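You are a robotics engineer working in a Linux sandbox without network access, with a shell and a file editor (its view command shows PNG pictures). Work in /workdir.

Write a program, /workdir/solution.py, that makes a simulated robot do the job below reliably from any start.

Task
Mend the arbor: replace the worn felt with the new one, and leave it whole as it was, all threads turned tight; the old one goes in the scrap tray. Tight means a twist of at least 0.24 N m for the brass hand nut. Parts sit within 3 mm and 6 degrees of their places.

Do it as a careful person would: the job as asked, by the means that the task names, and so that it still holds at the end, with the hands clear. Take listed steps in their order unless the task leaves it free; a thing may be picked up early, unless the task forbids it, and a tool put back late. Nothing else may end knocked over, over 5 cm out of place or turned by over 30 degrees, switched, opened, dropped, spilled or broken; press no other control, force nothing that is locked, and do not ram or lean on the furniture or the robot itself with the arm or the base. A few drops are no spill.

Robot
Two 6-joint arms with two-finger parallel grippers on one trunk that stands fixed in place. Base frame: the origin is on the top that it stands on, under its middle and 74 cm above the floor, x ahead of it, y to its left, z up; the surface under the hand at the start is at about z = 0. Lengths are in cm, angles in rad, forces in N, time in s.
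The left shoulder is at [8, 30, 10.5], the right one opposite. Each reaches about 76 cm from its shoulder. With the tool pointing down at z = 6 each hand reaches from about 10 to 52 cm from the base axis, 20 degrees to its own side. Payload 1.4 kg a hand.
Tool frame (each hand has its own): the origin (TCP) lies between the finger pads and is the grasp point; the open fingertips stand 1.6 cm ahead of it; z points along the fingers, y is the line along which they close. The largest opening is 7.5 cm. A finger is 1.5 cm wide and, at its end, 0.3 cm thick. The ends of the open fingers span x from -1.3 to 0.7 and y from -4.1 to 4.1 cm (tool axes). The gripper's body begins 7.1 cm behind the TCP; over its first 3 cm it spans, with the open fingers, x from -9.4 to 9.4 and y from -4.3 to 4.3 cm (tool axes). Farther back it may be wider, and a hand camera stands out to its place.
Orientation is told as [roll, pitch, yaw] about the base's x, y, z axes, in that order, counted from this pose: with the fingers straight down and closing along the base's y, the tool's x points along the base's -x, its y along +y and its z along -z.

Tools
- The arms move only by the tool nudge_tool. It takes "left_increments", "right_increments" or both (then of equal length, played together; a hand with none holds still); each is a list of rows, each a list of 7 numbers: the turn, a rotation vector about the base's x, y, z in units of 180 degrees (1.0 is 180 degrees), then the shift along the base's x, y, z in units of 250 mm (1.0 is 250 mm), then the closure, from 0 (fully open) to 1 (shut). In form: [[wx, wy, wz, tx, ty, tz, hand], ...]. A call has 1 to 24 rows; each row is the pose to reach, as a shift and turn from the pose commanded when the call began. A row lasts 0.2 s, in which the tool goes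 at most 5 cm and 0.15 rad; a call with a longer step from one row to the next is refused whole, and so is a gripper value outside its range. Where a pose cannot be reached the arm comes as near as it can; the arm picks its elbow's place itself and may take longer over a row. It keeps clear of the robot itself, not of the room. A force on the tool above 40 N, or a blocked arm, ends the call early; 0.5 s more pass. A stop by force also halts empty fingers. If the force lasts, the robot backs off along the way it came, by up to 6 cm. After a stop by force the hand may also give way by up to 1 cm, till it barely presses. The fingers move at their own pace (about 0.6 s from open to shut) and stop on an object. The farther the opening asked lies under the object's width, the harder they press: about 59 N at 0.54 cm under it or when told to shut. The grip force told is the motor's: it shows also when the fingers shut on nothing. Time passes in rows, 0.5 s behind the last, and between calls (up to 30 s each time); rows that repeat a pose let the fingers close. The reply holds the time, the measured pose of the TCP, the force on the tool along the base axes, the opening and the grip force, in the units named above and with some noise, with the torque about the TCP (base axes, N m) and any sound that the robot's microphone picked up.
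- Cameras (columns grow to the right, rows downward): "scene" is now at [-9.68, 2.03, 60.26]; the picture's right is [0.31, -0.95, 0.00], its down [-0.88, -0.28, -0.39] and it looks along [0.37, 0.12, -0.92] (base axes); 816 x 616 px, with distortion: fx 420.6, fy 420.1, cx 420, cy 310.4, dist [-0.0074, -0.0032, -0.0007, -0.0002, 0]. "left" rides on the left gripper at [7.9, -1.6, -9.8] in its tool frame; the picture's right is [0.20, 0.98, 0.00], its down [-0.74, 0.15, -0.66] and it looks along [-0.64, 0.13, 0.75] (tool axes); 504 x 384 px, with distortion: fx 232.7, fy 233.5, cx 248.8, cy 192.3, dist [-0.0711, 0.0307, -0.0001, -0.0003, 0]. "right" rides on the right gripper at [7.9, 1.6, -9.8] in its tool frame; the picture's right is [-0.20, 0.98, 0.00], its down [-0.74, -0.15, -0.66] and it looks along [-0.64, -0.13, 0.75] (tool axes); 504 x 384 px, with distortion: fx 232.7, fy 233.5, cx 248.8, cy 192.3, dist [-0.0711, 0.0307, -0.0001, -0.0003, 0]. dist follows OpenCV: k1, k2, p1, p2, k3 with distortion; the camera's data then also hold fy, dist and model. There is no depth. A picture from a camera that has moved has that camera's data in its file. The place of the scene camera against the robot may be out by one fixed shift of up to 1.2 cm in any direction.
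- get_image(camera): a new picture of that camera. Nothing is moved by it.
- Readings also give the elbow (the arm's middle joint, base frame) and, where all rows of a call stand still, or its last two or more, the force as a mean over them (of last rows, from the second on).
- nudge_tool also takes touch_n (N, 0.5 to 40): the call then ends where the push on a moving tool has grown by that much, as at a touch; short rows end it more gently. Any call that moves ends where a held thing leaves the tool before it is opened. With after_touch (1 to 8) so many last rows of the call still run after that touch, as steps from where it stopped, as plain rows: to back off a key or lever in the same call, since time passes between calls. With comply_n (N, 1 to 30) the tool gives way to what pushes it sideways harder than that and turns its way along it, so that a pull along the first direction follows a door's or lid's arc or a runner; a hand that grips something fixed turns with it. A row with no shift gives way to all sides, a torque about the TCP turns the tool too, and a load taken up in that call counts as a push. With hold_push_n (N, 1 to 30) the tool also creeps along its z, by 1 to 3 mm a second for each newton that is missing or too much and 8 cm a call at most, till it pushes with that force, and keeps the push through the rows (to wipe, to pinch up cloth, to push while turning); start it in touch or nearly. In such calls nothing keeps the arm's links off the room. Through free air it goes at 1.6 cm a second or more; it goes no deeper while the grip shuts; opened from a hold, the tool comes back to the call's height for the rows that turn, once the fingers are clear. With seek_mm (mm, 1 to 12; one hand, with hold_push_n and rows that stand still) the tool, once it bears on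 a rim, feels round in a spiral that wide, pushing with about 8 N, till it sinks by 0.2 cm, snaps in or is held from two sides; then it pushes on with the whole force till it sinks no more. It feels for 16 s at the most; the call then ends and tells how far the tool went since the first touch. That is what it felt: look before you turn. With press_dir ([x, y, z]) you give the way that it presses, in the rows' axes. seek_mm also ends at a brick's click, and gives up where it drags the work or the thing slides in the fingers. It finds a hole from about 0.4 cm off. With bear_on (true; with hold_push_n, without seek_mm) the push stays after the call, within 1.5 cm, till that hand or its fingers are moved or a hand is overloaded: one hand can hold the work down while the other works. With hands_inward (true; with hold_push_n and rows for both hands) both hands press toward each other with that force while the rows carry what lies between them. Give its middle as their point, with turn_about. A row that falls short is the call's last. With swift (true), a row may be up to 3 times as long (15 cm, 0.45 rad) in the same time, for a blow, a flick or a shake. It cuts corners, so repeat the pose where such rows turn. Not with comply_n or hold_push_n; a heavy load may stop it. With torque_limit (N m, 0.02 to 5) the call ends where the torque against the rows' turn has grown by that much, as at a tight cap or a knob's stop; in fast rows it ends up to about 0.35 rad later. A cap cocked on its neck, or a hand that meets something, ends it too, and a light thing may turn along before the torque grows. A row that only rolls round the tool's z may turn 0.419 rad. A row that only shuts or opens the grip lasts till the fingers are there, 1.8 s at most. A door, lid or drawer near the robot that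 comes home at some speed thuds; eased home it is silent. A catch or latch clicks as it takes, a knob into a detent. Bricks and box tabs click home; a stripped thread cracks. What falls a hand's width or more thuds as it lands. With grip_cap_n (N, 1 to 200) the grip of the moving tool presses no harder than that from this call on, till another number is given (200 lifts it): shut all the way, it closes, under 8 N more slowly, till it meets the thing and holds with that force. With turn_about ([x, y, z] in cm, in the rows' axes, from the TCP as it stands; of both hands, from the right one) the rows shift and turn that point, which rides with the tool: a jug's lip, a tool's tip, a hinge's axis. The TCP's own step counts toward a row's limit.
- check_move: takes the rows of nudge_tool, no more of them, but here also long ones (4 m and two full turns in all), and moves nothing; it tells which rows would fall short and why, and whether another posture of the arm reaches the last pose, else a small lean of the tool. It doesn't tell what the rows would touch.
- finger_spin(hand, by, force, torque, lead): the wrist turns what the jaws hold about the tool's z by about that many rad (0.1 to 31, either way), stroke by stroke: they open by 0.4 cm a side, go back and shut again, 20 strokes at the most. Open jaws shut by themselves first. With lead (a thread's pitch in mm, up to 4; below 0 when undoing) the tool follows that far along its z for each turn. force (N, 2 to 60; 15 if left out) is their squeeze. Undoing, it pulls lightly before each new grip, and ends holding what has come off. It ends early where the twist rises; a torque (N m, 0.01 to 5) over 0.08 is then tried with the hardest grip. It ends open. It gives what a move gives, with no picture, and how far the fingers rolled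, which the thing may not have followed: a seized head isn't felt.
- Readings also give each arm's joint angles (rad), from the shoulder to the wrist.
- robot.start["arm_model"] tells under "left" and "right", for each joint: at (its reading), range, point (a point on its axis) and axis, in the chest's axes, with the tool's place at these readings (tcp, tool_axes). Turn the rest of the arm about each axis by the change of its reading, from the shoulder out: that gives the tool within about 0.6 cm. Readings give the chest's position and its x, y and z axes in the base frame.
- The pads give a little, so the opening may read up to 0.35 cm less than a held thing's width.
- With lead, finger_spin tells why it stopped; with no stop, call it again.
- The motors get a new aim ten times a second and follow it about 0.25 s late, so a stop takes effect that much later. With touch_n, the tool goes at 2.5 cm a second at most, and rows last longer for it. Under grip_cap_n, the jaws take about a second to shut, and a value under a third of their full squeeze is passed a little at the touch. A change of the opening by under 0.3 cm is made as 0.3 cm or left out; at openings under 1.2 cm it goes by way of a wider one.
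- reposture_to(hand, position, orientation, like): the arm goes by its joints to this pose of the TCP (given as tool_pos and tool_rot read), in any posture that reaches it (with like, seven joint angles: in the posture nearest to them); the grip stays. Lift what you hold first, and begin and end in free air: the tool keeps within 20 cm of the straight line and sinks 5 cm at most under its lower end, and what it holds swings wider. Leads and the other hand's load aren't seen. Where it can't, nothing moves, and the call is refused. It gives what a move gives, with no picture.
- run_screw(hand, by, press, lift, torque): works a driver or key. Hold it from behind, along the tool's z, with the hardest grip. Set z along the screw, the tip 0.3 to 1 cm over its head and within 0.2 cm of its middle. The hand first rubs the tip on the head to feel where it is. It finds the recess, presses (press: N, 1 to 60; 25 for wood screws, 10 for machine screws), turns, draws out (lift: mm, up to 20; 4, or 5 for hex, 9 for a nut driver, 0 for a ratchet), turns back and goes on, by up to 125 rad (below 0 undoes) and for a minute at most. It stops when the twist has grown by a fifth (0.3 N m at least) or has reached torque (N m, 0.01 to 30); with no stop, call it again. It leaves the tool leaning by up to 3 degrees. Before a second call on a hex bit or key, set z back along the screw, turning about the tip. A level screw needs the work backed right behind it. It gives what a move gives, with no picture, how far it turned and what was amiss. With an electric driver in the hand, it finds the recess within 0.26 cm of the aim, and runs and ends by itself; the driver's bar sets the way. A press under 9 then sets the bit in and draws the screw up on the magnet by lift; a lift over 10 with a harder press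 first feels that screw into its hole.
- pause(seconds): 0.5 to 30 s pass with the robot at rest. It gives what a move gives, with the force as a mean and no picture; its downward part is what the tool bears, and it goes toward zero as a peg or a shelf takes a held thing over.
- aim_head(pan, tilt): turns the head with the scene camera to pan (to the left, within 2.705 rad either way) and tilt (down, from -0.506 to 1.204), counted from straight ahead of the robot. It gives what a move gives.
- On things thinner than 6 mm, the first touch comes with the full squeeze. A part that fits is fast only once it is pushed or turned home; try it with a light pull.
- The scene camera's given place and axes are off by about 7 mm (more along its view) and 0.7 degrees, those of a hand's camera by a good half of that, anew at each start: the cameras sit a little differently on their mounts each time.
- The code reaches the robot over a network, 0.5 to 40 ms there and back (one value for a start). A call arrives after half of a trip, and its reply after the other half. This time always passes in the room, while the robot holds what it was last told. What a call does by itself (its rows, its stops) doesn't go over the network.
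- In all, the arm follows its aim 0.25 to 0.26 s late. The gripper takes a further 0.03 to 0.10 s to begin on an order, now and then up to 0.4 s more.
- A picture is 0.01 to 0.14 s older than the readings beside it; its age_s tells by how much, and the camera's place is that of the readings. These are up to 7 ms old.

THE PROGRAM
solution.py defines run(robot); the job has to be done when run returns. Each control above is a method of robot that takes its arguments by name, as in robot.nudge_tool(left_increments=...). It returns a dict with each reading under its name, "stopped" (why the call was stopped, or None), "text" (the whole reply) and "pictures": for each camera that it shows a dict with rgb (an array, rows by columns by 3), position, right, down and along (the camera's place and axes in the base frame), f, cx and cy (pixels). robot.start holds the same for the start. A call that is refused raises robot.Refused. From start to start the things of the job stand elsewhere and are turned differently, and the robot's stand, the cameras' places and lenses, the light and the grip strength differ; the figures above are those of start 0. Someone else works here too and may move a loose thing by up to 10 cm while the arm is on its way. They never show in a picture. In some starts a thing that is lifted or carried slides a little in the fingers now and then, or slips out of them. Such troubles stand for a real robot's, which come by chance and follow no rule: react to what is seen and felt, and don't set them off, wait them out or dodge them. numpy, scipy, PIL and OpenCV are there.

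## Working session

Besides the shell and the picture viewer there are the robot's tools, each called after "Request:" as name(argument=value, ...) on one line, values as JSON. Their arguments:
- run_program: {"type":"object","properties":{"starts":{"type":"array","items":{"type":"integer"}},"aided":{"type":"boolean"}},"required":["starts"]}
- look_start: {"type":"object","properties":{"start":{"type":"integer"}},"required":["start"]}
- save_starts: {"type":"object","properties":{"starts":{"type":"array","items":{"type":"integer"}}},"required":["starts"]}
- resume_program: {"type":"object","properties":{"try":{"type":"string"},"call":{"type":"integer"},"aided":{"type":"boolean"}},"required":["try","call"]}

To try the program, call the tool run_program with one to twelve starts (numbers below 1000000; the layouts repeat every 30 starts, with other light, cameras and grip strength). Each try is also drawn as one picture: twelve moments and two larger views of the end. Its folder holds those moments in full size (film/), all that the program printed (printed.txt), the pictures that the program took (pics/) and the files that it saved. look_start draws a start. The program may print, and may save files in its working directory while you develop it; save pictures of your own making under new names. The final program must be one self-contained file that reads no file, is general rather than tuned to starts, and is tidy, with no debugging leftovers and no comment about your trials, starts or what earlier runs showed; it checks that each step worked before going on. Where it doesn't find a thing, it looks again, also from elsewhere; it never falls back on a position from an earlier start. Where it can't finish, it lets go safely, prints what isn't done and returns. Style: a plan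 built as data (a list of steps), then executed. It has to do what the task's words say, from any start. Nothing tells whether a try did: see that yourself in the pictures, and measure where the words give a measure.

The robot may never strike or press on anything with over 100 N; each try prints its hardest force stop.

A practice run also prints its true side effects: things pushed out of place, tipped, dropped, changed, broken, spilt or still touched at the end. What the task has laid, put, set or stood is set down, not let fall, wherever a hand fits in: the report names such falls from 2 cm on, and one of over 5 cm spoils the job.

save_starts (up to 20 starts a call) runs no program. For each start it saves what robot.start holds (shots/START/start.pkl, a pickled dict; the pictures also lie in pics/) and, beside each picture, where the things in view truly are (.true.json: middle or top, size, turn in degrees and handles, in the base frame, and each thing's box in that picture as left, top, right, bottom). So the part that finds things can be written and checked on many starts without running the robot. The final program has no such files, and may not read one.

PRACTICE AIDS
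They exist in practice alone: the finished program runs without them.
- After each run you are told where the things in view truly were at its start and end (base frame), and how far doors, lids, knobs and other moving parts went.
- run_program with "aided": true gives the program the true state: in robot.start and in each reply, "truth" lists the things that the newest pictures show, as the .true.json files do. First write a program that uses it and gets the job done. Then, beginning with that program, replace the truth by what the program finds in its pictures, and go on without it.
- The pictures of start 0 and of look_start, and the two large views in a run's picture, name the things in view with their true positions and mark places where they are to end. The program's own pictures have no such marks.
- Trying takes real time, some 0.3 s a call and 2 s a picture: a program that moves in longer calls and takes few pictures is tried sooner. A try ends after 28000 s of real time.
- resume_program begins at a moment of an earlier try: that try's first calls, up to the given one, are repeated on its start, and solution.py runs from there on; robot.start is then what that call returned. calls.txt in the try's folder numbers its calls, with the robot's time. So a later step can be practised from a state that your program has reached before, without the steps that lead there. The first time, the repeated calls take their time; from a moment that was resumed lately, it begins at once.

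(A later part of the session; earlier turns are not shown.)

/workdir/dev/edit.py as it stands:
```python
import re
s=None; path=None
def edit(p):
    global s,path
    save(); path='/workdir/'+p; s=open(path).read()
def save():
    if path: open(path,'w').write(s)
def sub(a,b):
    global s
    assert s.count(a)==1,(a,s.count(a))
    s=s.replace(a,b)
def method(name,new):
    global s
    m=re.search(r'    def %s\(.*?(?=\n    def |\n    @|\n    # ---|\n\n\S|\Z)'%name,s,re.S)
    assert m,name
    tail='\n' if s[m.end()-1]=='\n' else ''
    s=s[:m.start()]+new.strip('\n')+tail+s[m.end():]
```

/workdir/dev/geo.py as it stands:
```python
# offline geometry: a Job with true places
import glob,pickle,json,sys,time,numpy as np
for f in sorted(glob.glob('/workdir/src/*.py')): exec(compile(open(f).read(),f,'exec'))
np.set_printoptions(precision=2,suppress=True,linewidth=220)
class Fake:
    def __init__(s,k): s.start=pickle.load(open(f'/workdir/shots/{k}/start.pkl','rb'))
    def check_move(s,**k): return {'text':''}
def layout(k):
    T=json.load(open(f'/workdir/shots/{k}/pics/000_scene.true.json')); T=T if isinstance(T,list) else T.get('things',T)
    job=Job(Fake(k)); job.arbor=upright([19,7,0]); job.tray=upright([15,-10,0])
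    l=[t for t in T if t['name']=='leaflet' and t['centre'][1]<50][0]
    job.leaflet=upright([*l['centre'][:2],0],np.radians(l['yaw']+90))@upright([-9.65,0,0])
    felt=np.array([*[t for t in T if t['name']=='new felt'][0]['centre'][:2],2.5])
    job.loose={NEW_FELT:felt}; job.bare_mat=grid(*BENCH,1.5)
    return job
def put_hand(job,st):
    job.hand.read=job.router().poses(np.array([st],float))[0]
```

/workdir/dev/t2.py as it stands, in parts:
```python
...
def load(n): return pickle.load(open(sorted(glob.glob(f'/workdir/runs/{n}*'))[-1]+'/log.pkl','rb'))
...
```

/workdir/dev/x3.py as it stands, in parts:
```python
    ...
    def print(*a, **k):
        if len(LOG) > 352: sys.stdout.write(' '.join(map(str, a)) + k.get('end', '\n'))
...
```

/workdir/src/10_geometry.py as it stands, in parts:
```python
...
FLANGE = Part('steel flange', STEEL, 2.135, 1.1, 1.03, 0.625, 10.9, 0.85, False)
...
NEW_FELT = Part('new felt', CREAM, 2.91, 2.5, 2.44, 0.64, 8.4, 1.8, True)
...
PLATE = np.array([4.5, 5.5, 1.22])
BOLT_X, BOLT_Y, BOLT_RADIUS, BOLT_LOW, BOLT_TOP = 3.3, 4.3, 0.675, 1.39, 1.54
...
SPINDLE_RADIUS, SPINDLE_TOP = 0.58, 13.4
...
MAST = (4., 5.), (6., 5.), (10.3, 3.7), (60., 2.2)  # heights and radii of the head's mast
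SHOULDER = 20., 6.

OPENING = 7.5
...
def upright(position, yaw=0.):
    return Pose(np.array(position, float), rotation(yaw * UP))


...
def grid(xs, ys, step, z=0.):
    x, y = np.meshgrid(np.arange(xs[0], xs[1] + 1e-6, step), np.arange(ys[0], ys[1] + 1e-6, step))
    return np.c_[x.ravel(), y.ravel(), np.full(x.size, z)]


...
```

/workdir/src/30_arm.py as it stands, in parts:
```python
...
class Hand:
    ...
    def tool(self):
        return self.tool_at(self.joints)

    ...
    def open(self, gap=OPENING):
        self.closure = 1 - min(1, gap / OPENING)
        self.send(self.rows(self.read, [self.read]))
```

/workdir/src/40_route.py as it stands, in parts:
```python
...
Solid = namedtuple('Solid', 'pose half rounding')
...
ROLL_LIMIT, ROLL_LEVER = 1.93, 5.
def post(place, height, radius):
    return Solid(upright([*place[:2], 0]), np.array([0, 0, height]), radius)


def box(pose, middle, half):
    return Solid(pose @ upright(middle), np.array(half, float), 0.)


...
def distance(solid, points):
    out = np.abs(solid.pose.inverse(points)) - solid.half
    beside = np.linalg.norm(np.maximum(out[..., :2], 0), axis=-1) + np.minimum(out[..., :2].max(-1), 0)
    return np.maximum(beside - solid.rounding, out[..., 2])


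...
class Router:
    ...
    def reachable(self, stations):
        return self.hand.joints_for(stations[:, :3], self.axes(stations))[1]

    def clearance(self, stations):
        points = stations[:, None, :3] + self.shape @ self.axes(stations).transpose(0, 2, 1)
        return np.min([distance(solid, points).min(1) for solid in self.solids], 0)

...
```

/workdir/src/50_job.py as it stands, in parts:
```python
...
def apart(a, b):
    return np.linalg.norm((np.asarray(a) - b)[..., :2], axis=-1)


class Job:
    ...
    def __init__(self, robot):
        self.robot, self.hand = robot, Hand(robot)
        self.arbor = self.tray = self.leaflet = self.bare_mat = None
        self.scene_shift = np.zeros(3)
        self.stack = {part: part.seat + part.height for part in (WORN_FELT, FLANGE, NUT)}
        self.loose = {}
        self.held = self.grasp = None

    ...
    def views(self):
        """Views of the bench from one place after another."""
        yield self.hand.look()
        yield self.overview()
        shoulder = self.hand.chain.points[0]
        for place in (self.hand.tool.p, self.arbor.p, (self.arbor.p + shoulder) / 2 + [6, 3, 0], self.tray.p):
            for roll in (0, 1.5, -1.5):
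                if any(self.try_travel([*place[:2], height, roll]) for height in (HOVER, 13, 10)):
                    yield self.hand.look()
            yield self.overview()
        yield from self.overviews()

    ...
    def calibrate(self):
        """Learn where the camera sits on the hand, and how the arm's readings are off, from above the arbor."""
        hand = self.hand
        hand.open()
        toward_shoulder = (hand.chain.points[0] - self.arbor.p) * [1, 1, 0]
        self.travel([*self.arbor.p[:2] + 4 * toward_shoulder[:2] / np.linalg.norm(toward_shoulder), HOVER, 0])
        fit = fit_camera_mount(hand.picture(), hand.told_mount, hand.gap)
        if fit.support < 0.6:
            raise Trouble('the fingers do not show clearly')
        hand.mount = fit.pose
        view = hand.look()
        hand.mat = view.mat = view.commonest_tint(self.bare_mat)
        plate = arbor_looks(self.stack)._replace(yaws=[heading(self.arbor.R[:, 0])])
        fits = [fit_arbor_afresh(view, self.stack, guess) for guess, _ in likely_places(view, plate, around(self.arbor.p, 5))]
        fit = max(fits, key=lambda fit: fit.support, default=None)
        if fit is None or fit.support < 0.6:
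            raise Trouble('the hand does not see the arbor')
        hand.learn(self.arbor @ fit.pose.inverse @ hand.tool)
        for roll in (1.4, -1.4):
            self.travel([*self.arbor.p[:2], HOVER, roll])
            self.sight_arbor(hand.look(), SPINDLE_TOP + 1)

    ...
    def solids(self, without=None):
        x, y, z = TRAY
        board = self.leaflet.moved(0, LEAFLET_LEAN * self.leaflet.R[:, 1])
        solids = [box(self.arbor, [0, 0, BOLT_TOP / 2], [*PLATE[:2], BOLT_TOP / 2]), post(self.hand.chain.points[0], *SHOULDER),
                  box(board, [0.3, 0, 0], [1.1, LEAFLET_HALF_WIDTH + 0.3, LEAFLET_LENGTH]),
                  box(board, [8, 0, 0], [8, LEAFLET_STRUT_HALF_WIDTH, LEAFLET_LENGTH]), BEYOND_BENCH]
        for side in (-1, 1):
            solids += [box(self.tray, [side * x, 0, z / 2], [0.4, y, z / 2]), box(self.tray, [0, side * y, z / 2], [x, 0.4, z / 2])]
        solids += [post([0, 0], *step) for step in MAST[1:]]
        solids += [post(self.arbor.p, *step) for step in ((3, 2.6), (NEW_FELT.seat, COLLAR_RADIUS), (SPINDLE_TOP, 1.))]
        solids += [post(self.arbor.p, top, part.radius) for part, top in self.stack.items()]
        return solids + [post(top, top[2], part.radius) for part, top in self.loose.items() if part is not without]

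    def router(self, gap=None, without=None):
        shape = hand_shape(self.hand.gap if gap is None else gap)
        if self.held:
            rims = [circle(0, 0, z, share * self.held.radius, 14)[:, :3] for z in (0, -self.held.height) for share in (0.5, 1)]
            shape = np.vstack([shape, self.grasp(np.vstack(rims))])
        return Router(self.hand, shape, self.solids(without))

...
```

```bash
cd /workdir; grep -n "take_off worn" -A32 runs/037_start17/trace.txt | cut -c1-330 | tail -26; python3 - <<'E'
import pickle
L=pickle.load(open('/workdir/runs/037_start17/log.pkl','rb'))
import numpy as np
print(np.array(L[125][1]['left_increments']).round(3)); print(L[125][2]['text'][-700:])
E
ls runs/037_start17/pics | tail -30 | tr '\n' ' '
```

```text
208-   #118 pic left
209-   arbor [-0.06 -0.07  0.  ] tilt[ 0.1 -0. ] [(0.89, 148)] tool [19.07  7.14 10.6 ]
210-   #119 t226 n11 d [-0.17 -0.09  0.1 ] w0.00 -> [18.89  6.52 10.83] yaw-1.080 F [-2.2, 3.7, -2.6] Mz 0.1 gap 7.51
211-   #120 pic left
212-   arbor [-0.07 -0.04  0.01] tilt[ 0.1 -0.1] [(0.91, 146)] tool [18.89  7.05 10.69]
213-   #121 t228 n1 d [0. 0. 0.] w0.00 -> [19.01  6.51 10.89] yaw-1.077 F [-0.4, 1.0, 1.1] Mz 0.01 gap 5.34
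214- lift_off
215-   #122 t230 n8 d [-0.03  0.05  6.06] w0.00 -> [18.91  6.53 16.94] yaw-1.080 F [-0.3, 1.6, -2.3] Mz -0.01 gap 5.71
216-    #123 pic left [('worn ', [18.9, 7.0, 15.7], 0)]
217-   grasp [-0.08 -0.   -0.19] tilt[ 0.1 -0. ] [(0.86, 87), (0.84, 87)]
218-come_over ([15.2  -9.83  0.  ]) 0.40
219- travel [15.2  -9.83  7.5   0.  ]
220-   #125 t233 n10 d [ -4.11 -16.9   -9.27] w-0.29 -> [18.53 -4.78 12.69] yaw-1.405 F [-0.8, 1.8, -0.8] Mz -0.03 gap 3.74 stopped in row 8 (left hand): the held thing left the tool; the commanded pose is now the measured one
221-   TROUBLE in travel the part slipped out of the fingers []
222-recover .
223-   #126 t234 n1 d [0. 0. 0.] w0.00 -> [18.55 -4.77 12.69] yaw-1.405 F [-0.3, -0.6, -0.1] Mz -0.01 gap 7.08
224-  #127 t235 n1 d [0. 0. 0.] w0.00 -> [18.53 -4.77 12.69] yaw-1.405 F [0.0, 0.9, 0.3] Mz -0.01 gap 7.48
225- #128 pic left [('worn ', [24.6, -0.7, 1.9], 13)]
226- find SOOT None [(0.37, 112), (0.08, 71), (0.2, 91), (0.13, 61)]
227- #129 pic scene []
228- find SOOT [24.87 -0.79  2.53] tilt[-0.  -0.1] [(0.63, 99), (0.25, 80), (0.15, 123), (0.22, 81)]
229-pick_up worn felt
230-  #130 t236 n1 d [0. 0. 0.] w0.00 -> [18.53 -4.77 12.69] yaw-1.405 F [-0.5, -0.6, -0.3] Mz -0.01 gap 7.48
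231- travel [24.87 -0.79  7.5  -1.12]
232-   #132 t239 n7 d [ 6.11  3.29 -5.  ] w-0.76 -> [24.58 -1.46  7.56] yaw-2.163 F [2.8, -6.3, 2.2] Mz 0.04 gap 7.48
233-   #133 pic left
[[ 0.    -0.001  0.    -0.     0.     0.017  1.   ]
 [-0.002 -0.003 -0.035  0.04  -0.083  0.014  1.   ]
 [-0.007 -0.007 -0.069  0.081 -0.165  0.012  1.   ]
 [-0.013 -0.013 -0.104  0.121 -0.248  0.009  1.   ]
 [-0.004 -0.005 -0.104  0.073 -0.319 -0.055  1.   ]
 [ 0.    -0.002 -0.104  0.026 -0.391 -0.118  1.   ]
 [ 0.    -0.002 -0.103 -0.022 -0.462 -0.181  1.   ]
 [ 0.    -0.001 -0.1   -0.069 -0.534 -0.244  1.   ]
 [ 0.    -0.001 -0.097 -0.117 -0.605 -0.308  1.   ]
 [ 0.    -0.001 -0.093 -0.165 -0.676 -0.371  1.   ]]
ripper_force: 0.2
left_joint angles: [1.243, 0.552, 0.0, 1.108, 1.461, 1.566, -0.162]
left_elbow: [11.09, 14.99, 33.0]
right_tool_pos: [39.75, -29.93, 12.76]
right_tool_rot: [0.003, 0.01, 0.0]
right_force: [0.0, 0.2, -0.4]
right_moment: [-0.02, 0.03, 0.01]
right_finger_gap: 7.51
right_gripper_force: 0.1
right_joint angles: [0.0, 0.443, 0.0, 1.274, 1.436, 1.567, 0.0]
right_elbow: [19.28, -29.99, 34.4]
left joints allow a turn about the tool's z of: [1.92, -2.269]
chest position: [0.01, -0.0, 10.49]
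chest axes: [[1.0, 0.0, 0.0], [0.0, 1.0, 0.0], [0.0, 0.0, 1.0]]
head pan, tilt: [0.281, 1.108]
stopped in row 8 (left hand): the held thing left the tool; the commanded pose is now the measured one
184_left.json 184_left.png 185_scene.json 185_scene.png 189_left.json 189_left.png 191_left.json 191_left.png 192_scene.json 192_scene.png 194_left.json 194_left.png 196_left.json 196_left.png 200_left.json 200_left.png 202_left.json 202_left.png 203_scene.json 203_scene.png 205_left.json 205_left.png 207_left.json 207_left.png 210_left.json 210_left.png 211_scene.json 211_scene.png 215_left.json 215_left.png 
```

```bash
cd /workdir; grep -n "set_down" -A8 runs/037_start2/trace.txt | cut -c1-170 | head -30; python3 - <<'E'
import pickle
L=pickle.load(open('/workdir/runs/037_start17/log.pkl','rb'))
for t in L[128][2]['truth']: print(t)
import json
T=json.load(open('/workdir/shots/0/pics/000_scene.true.json'))
for t in (T if isinstance(T,list) else T['things']):
    if t['name'] in('brass hand nut','steel flange','worn felt'): print(t)
E
```

```text
167:set_down [ 8.  13.5  0. ]
168-  #95 t193 n4 d [ 0.47  0.09 -4.52] w0.00 -> [ 7.91 12.99  3.47] yaw-2.290 F [-0.3, -2.1, 1.1] Mz 0.02 gap 3.43
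169-  #96 t195 n4 d [-0.08  0.02 -1.14] w-0.00 -> [ 7.9  12.93  2.58] yaw-2.294 F [-0.4, 3.2, 1.6] Mz 0.04 gap 3.43
170-   #97 t196 n1 d [0. 0. 0.] w0.00 -> [ 7.92 12.98  2.52] yaw-2.293 F [-0.5, 0.2, 0.3] Mz 0.0 gap 4.95
171-  #98 t197 n4 d [0.   0.06 5.27] w-0.00 -> [ 7.95 13.03  7.42] yaw-2.297 F [0.6, 0.0, -2.5] Mz 0.0 gap 4.95
172-  #99 pic left [('brass', [8.2, 14.0, 1.0], 0)]
173-  find BRASS [ 7.99 13.61  1.89] tilt[0.1 0.1] [(0.9, 120)]
174-take_off steel flange
175-  #100 t198 n1 d [0. 0. 0.] w0.00 -> [ 8.   13.02  7.54] yaw-2.297 F [-0.1, -0.1, -0.4] Mz 0.01 gap 7.49
--
199:set_down [15.5 21.   0. ]
200-  #114 t220 n4 d [-0.26 -0.02 -4.74] w-0.00 -> [15.8  21.    3.19] yaw-0.003 F [3.0, -2.5, 0.5] Mz -0.07 gap 4.1
201-  #115 t221 n5 d [-0.01 -0.12 -1.23] w-0.00 -> [15.84 20.87  1.93] yaw-0.005 F [0.6, 0.6, 0.1] Mz -0.07 gap 4.1
202-   #116 t222 n1 d [0. 0. 0.] w0.00 -> [15.79 20.84  1.93] yaw-0.007 F [0.8, -1.3, -0.3] Mz 0.02 gap 5.62
203-  #117 t224 n4 d [-0.07  0.04  5.79] w0.00 -> [15.72 20.98  7.55] yaw-0.005 F [-0.6, -1.1, -2.2] Mz 0.08 gap 5.62
204-  #118 pic left [('steel', [15.9, 21.0, 0.6], 0)]
205-  find STEEL [15.58 21.06  0.69] tilt[ 0. -0.] [(0.95, 84)]
206-take_off worn felt
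207-  #119 t224 n1 d [0. 0. 0.] w0.00 -> [15.71 20.91  7.52] yaw-0.005 F [-0.6, 0.9, -1.0] Mz 0.03 gap 7.49
--
233:set_down [ 14.63 -11.15   0.4 ]
234-  #134 t247 n3 d [-0.56 -1.22 -3.9 ] w0.00 -> [ 14.23 -11.66   4.26] yaw-1.386 F [-0.4, -0.4, 0.3] Mz 0.0 gap 5.69
235-  #135 t249 n5 d [-0.23  0.11 -1.32] w-0.00 -> [ 14.1  -11.63   3.53] yaw-1.389 F [2.6, -6.3, 4.7] Mz -0.03 gap 5.69
236-   #136 t250 n1 d [0. 0. 0.] w0.00 -> [ 14.06 -11.53   3.11] yaw-1.389 F [0.3, -0.6, 0.9] Mz -0.02 gap 7.1
237-  #137 t251 n4 d [-0.01  0.07  4.77] w-0.00 -> [ 13.96 -11.46   7.42] yaw-1.391 F [-0.4, 3.4, -2.1] Mz 0.0 gap 7.1
238-  #138 pic left [('worn ', [14.6, -10.8, 1.7], 0)]
239-  find SOOT [ 14.64 -11.12   3.39] tilt[0.  0.2] [(0.92, 117)]
240-pick_up new felt
241-  #139 t252 n1 d [0. 0. 0.] w0.00 -> [ 14.   -11.47   7.41] yaw-1.389 F [0.3, 2.8, -0.3] Mz -0.03 gap 7.49
{'name': 'new felt', 'centre': [22.9, 29.7, 1.3], 'size': [5.8, 5.8, 2.5], 'yaw': 160.0, 'tilt': 0, 'foot_top_z': [0.0, 2.5]}
{'name': 'steel flange', 'centre': [5.1, 13.9, 0.6], 'size': [4.2, 4.2, 1.1], 'yaw': -54.0, 'tilt': 0, 'foot_top_z': [0.0, 1.1]}
{'name': 'brass hand nut', 'centre': [14.2, 17.4, 1.0], 'size': [3.6, 3.6, 1.9], 'yaw': 160.0, 'tilt': 0, 'foot_top_z': [0.0, 1.9]}
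{'name': 'worn felt', 'centre': [24.6, -0.7, 1.9], 'size': [5.8, 5.8, 2.5], 'yaw': -134.0, 'tilt': 13, 'foot_top_z': [-0.1, 3.8]}
{'name': 'tray', 'top': [15.0, -10.2, 0.4], 'size': [11.4, 12.4], 'yaw': -92.0}
{'name': 'scrap tray', 'centre': [15.0, -10.2, 1.5], 'size': [12.0, 13.0, 3.0], 'yaw': -92.0, 'tilt': 0, 'foot_top_z': [0.0, 3.0]}
{'name': 'leaflet', 'centre': [37.7, -2.5, 13.3], 'size': [42.0, 19.3, 26.5], 'yaw': -80.0, 'tilt': 0, 'foot_top_z': [0.0, 26.5]}
{'name': 'steel flange', 'centre': [19.0, 7.0, 11.5], 'size': [4.2, 4.2, 1.1], 'yaw': -90.0, 'tilt': 0, 'foot_top_z': [10.9, 12.0], 'box': [434, 248, 467, 274]}
{'name': 'brass hand nut', 'centre': [19.0, 7.0, 12.9], 'size': [3.6, 3.6, 1.9], 'yaw': -90.0, 'tilt': 0, 'foot_top_z': [12.0, 13.9], 'box': [438, 237, 466, 266]}
{'name': 'worn felt', 'centre': [19.0, 7.0, 9.7], 'size': [5.8, 5.8, 2.5], 'yaw': -90.0, 'tilt': 0, 'foot_top_z': [8.4, 10.9], 'box': [428, 245, 472, 288]}
```

```bash
cd /workdir; cat > /tmp/z.py <<'E'
import pickle,cv2,numpy as np
L=pickle.load(open('/workdir/runs/037_start2/log.pkl','rb'))
ims=[]
for i in range(85,100):
    if L[i][0]=='get_image':
        p=L[i][2]['pictures']['left']['rgb']; ims.append(cv2.resize(p[130:330,150:400],None,fx=2,fy=2,interpolation=cv2.INTER_CUBIC))
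p=L[0][2]['pictures']['left']['rgb']; ims.append(cv2.resize(p,(500,400)))
ims=ims[-4:]
cv2.imwrite('/tmp/a.png',np.vstack([np.hstack(ims[:2]),np.hstack(ims[2:])])[...,::-1])
E
python3 /tmp/z.py; grep -h "find STEEL \[" runs/03[67]*/trace.txt | awk '{gsub(/[][]/," "); print $5}' | sort -n | awk '{a[NR]=$1} END{print a[int(NR*.1)],a[int(NR*.5)],a[int(NR*.9)],NR}'; for c in BRASS CREAM; do grep -h "find $c \[" runs/03[67]*/trace.txt | awk '{gsub(/[][]/," "); print $5}' | sort -n | awk '{a[NR]=$1} END{print a[int(NR*.1)],a[int(NR*.5)],a[int(NR*.9)],NR}'; done
```

```text
0.75 0.92 1.21 134
1.55 1.72 2.29 100
2.15 2.35 2.62 112
```

View /tmp/a.png

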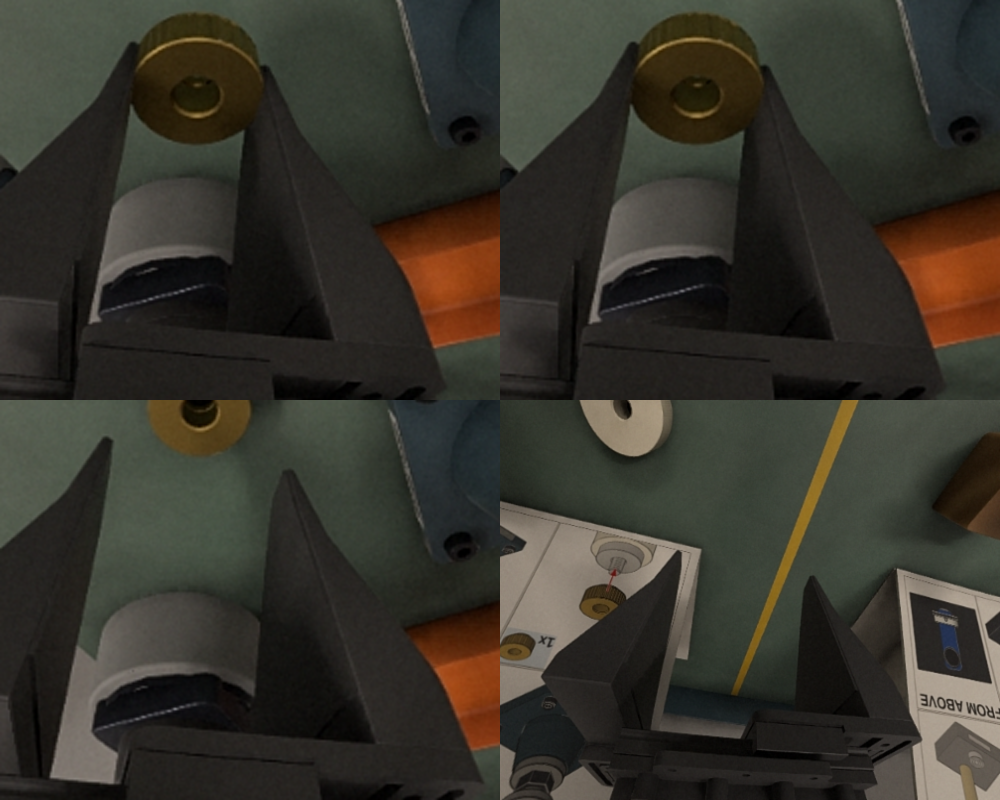

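```bash
cd /workdir; cat > /tmp/ed.py <<'E'
exec(open('/workdir/dev/edit.py').read())
edit('src/10_geometry.py')
sub("SHOULDER = 20., 6.\n","SHOULDER = (15.5, 5.5), (20., 2.5)\nARM_FOOT = np.array([0, 7, 5.7]), 4.5  # with the room that the robot keeps round it\n")
edit('src/50_job.py')
sub("""        solids = [box(self.arbor, [0, 0, BOLT_TOP / 2], [*PLATE[:2], BOLT_TOP / 2]), post(self.hand.chain.points[0], *SHOULDER),
""","""        solids = [box(self.arbor, [0, 0, BOLT_TOP / 2], [*PLATE[:2], BOLT_TOP / 2]), Solid(upright(self.shoulder), *ARM_FOOT),
""")
sub("""        solids += [post([0, 0], *step) for step in MAST[1:]]
""","""        solids += [post([0, 0], *step) for step in MAST[1:]] + [post(self.shoulder, *step) for step in SHOULDER]
""")
sub("(SPINDLE_TOP, 1.))]","(SPINDLE_TOP, 1.5))]")
sub("        self.arbor = self.tray = self.leaflet = self.bare_mat = None\n","        self.shoulder = self.hand.chain.points[0] * [1, 1, 0]\n        self.arbor = self.tray = self.leaflet = self.bare_mat = None\n")
sub("""        shoulder = self.hand.chain.points[0]
        for place in (self.hand.tool.p, self.arbor.p, (self.arbor.p + shoulder) / 2""","""        for place in (self.hand.tool.p, self.arbor.p, (self.arbor.p + self.shoulder) / 2""")
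sub("""        toward_shoulder = (hand.chain.points[0] - self.arbor.p) * [1, 1, 0]
""","""        toward_shoulder = self.shoulder - self.arbor.p
""")
save()
E
python3 /tmp/ed.py; cat > /tmp/m.py <<'E'
exec(open('/workdir/dev/geo.py').read())
ims=[]
for k in range(30):
    job=layout(k); felt=job.loose.pop(NEW_FELT); part=FLANGE
    P=grid((-4,42),(-24,41),1.5); rolls=np.linspace(-ROLL_LIMIT,ROLL_LIMIT,21)
    R=job.router(2*part.radius+1.7)
    best=np.full(len(P),-9.)
    for roll in rolls:
        st=np.c_[P[:,:2],np.full(len(P),1.85),np.full(len(P),roll)]; ab=st.copy(); ab[:,2]=7.5
        room=np.minimum(R.clearance(st),R.clearance(ab)); ok=R.reachable(st)&R.reachable(ab)
        best=np.maximum(best,np.where(ok,room,-9))
    free=np.min([distance(s,P+[0,0,.5]) for s in job.solids() if s.half[1]!=7],0)>part.radius
    n=len(np.unique(P[:,1])); im=np.zeros((len(P),3),np.uint8)
    im[:]=(60,60,60); im[free&(best<=.1)]=(0,0,220); im[free&(best>.1)]=(0,200,220); im[free&(best>1)]=(0,160,0); im[apart(P,felt)<2.9]=255
    im=im.reshape(n,-1,3).transpose(1,0,2)[::-1,::-1]
    im=cv2.resize(np.ascontiguousarray(im),None,fx=5,fy=5,interpolation=cv2.INTER_NEAREST); cv2.putText(im,str(k),(2,14),0,.5,(255,255,255)); ims.append(np.pad(im,((1,1),(1,1),(0,0))))
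cv2.imwrite('/tmp/a.png',np.vstack([np.hstack(ims[i:i+6]) for i in range(0,30,6)]))
E
time python3 /tmp/m.py
```

```text
Still running in the background as job /tmp/bash_jobs.1000/6c78db6f4437 (pid 8086).
```

View /tmp/a.png

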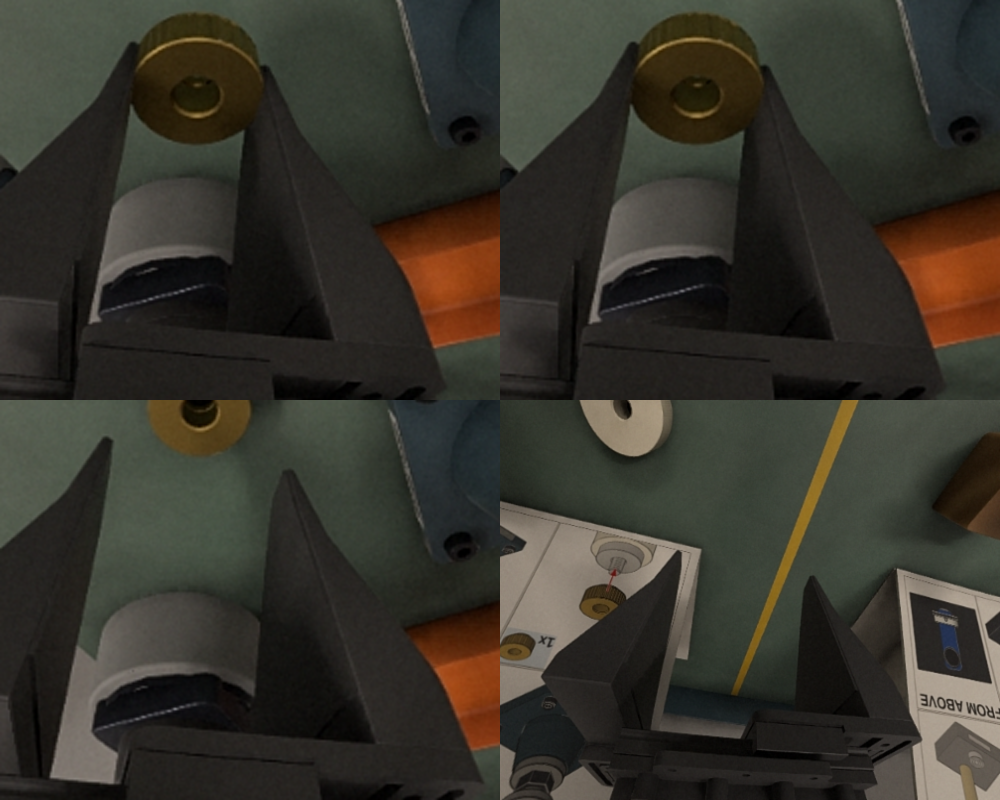

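View /tmp/a.png

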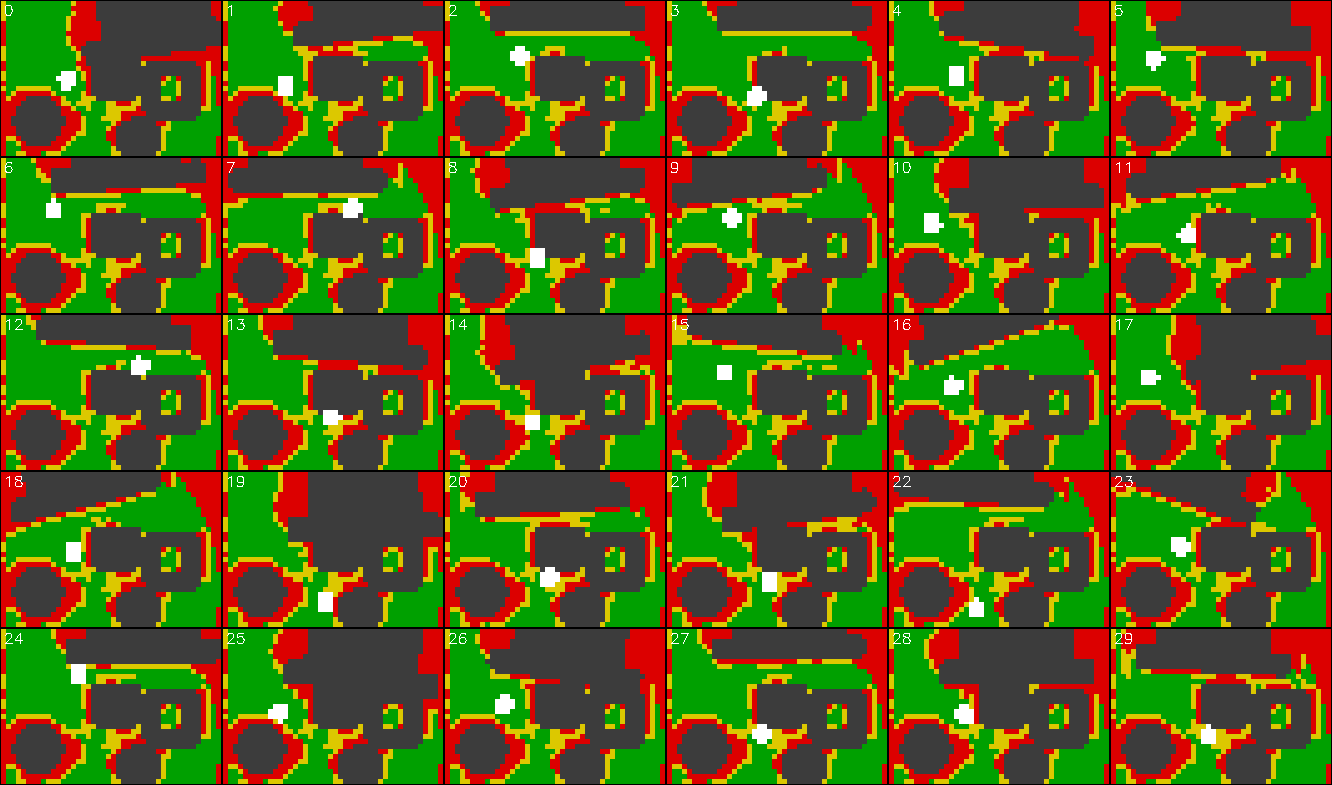

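```bash
cd /workdir; python3 - <<'E'
import pickle,glob,numpy as np,json
F=[]
for d in glob.glob('runs/03[67]*'):
    for n,kw,r in pickle.load(open(d+'/log.pkl','rb')):
        if n=='nudge_tool' and len(kw['left_increments'])>10:
            a=np.array(kw['left_increments'])
            if np.allclose(a[-10],a[-9]) and not np.allclose(a[-1],a[-2]): F.append((round(np.linalg.norm(r['left_force']),1),r['left_force'][2],d[5:]))
F.sort(); print(len(F),F[len(F)//2],F[-12:])
m={}
for k in range(30):
    T=json.load(open(f'/workdir/shots/{k}/pics/000_scene.true.json')); T=T if isinstance(T,list) else T['things']
    o=[t for t in T if 'centre' in t and t['centre'][1]>33 and t['name']!='new felt' and not (t['name']=='leaflet' and t['centre'][1]<50)]
    o.sort(key=lambda t:t['centre'][1]-max(t['size'][:2])/2)
    o=[t for t in o if t['name']!='leaflet']
    m[k]=[(t['name'][:10],t['centre'],t['size']) for t in o[:1]]
for k in range(0,30,4): print(k,m[k])
print(min(v[0][1][1] for v in m.values() if v))
E
```

```text
346 (np.float64(1.4), 0.4, '037_start19') [(np.float64(6.0), -2.9, '036_start14'), (np.float64(6.3), -3.7, '037_start19'), (np.float64(6.3), -2.8, '037_start21'), (np.float64(6.4), 0.3, '036_start16'), (np.float64(6.7), -4.2, '037_start21'), (np.float64(6.7), 2.2, '037_start13'), (np.float64(6.8), -4.7, '037_start19'), (np.float64(8.8), -2.2, '036_start18'), (np.float64(8.9), 1.2, '036_start11'), (np.float64(12.7), 1.1, '036_start11'), (np.float64(19.4), 18.0, '037_start13'), (np.float64(38.2), 34.5, '037_start13')]
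0 [('black clam', [9.0, 45.0, 1.1], [3.4, 3.4, 2.2])]
4 [('black clam', [9.0, 45.0, 1.1], [3.4, 3.4, 2.2])]
8 [('black clam', [9.0, 45.0, 1.1], [3.4, 3.4, 2.2])]
12 [('black clam', [9.0, 45.0, 1.1], [3.4, 3.4, 2.2])]
16 [('black clam', [9.0, 45.0, 1.1], [3.4, 3.4, 2.2])]
20 [('black clam', [9.0, 45.0, 1.1], [3.4, 3.4, 2.2])]
24 [('black clam', [9.0, 45.0, 1.1], [3.4, 3.4, 2.2])]
28 [('black clam', [9.0, 45.0, 1.1], [3.4, 3.4, 2.2])]
45.0
```

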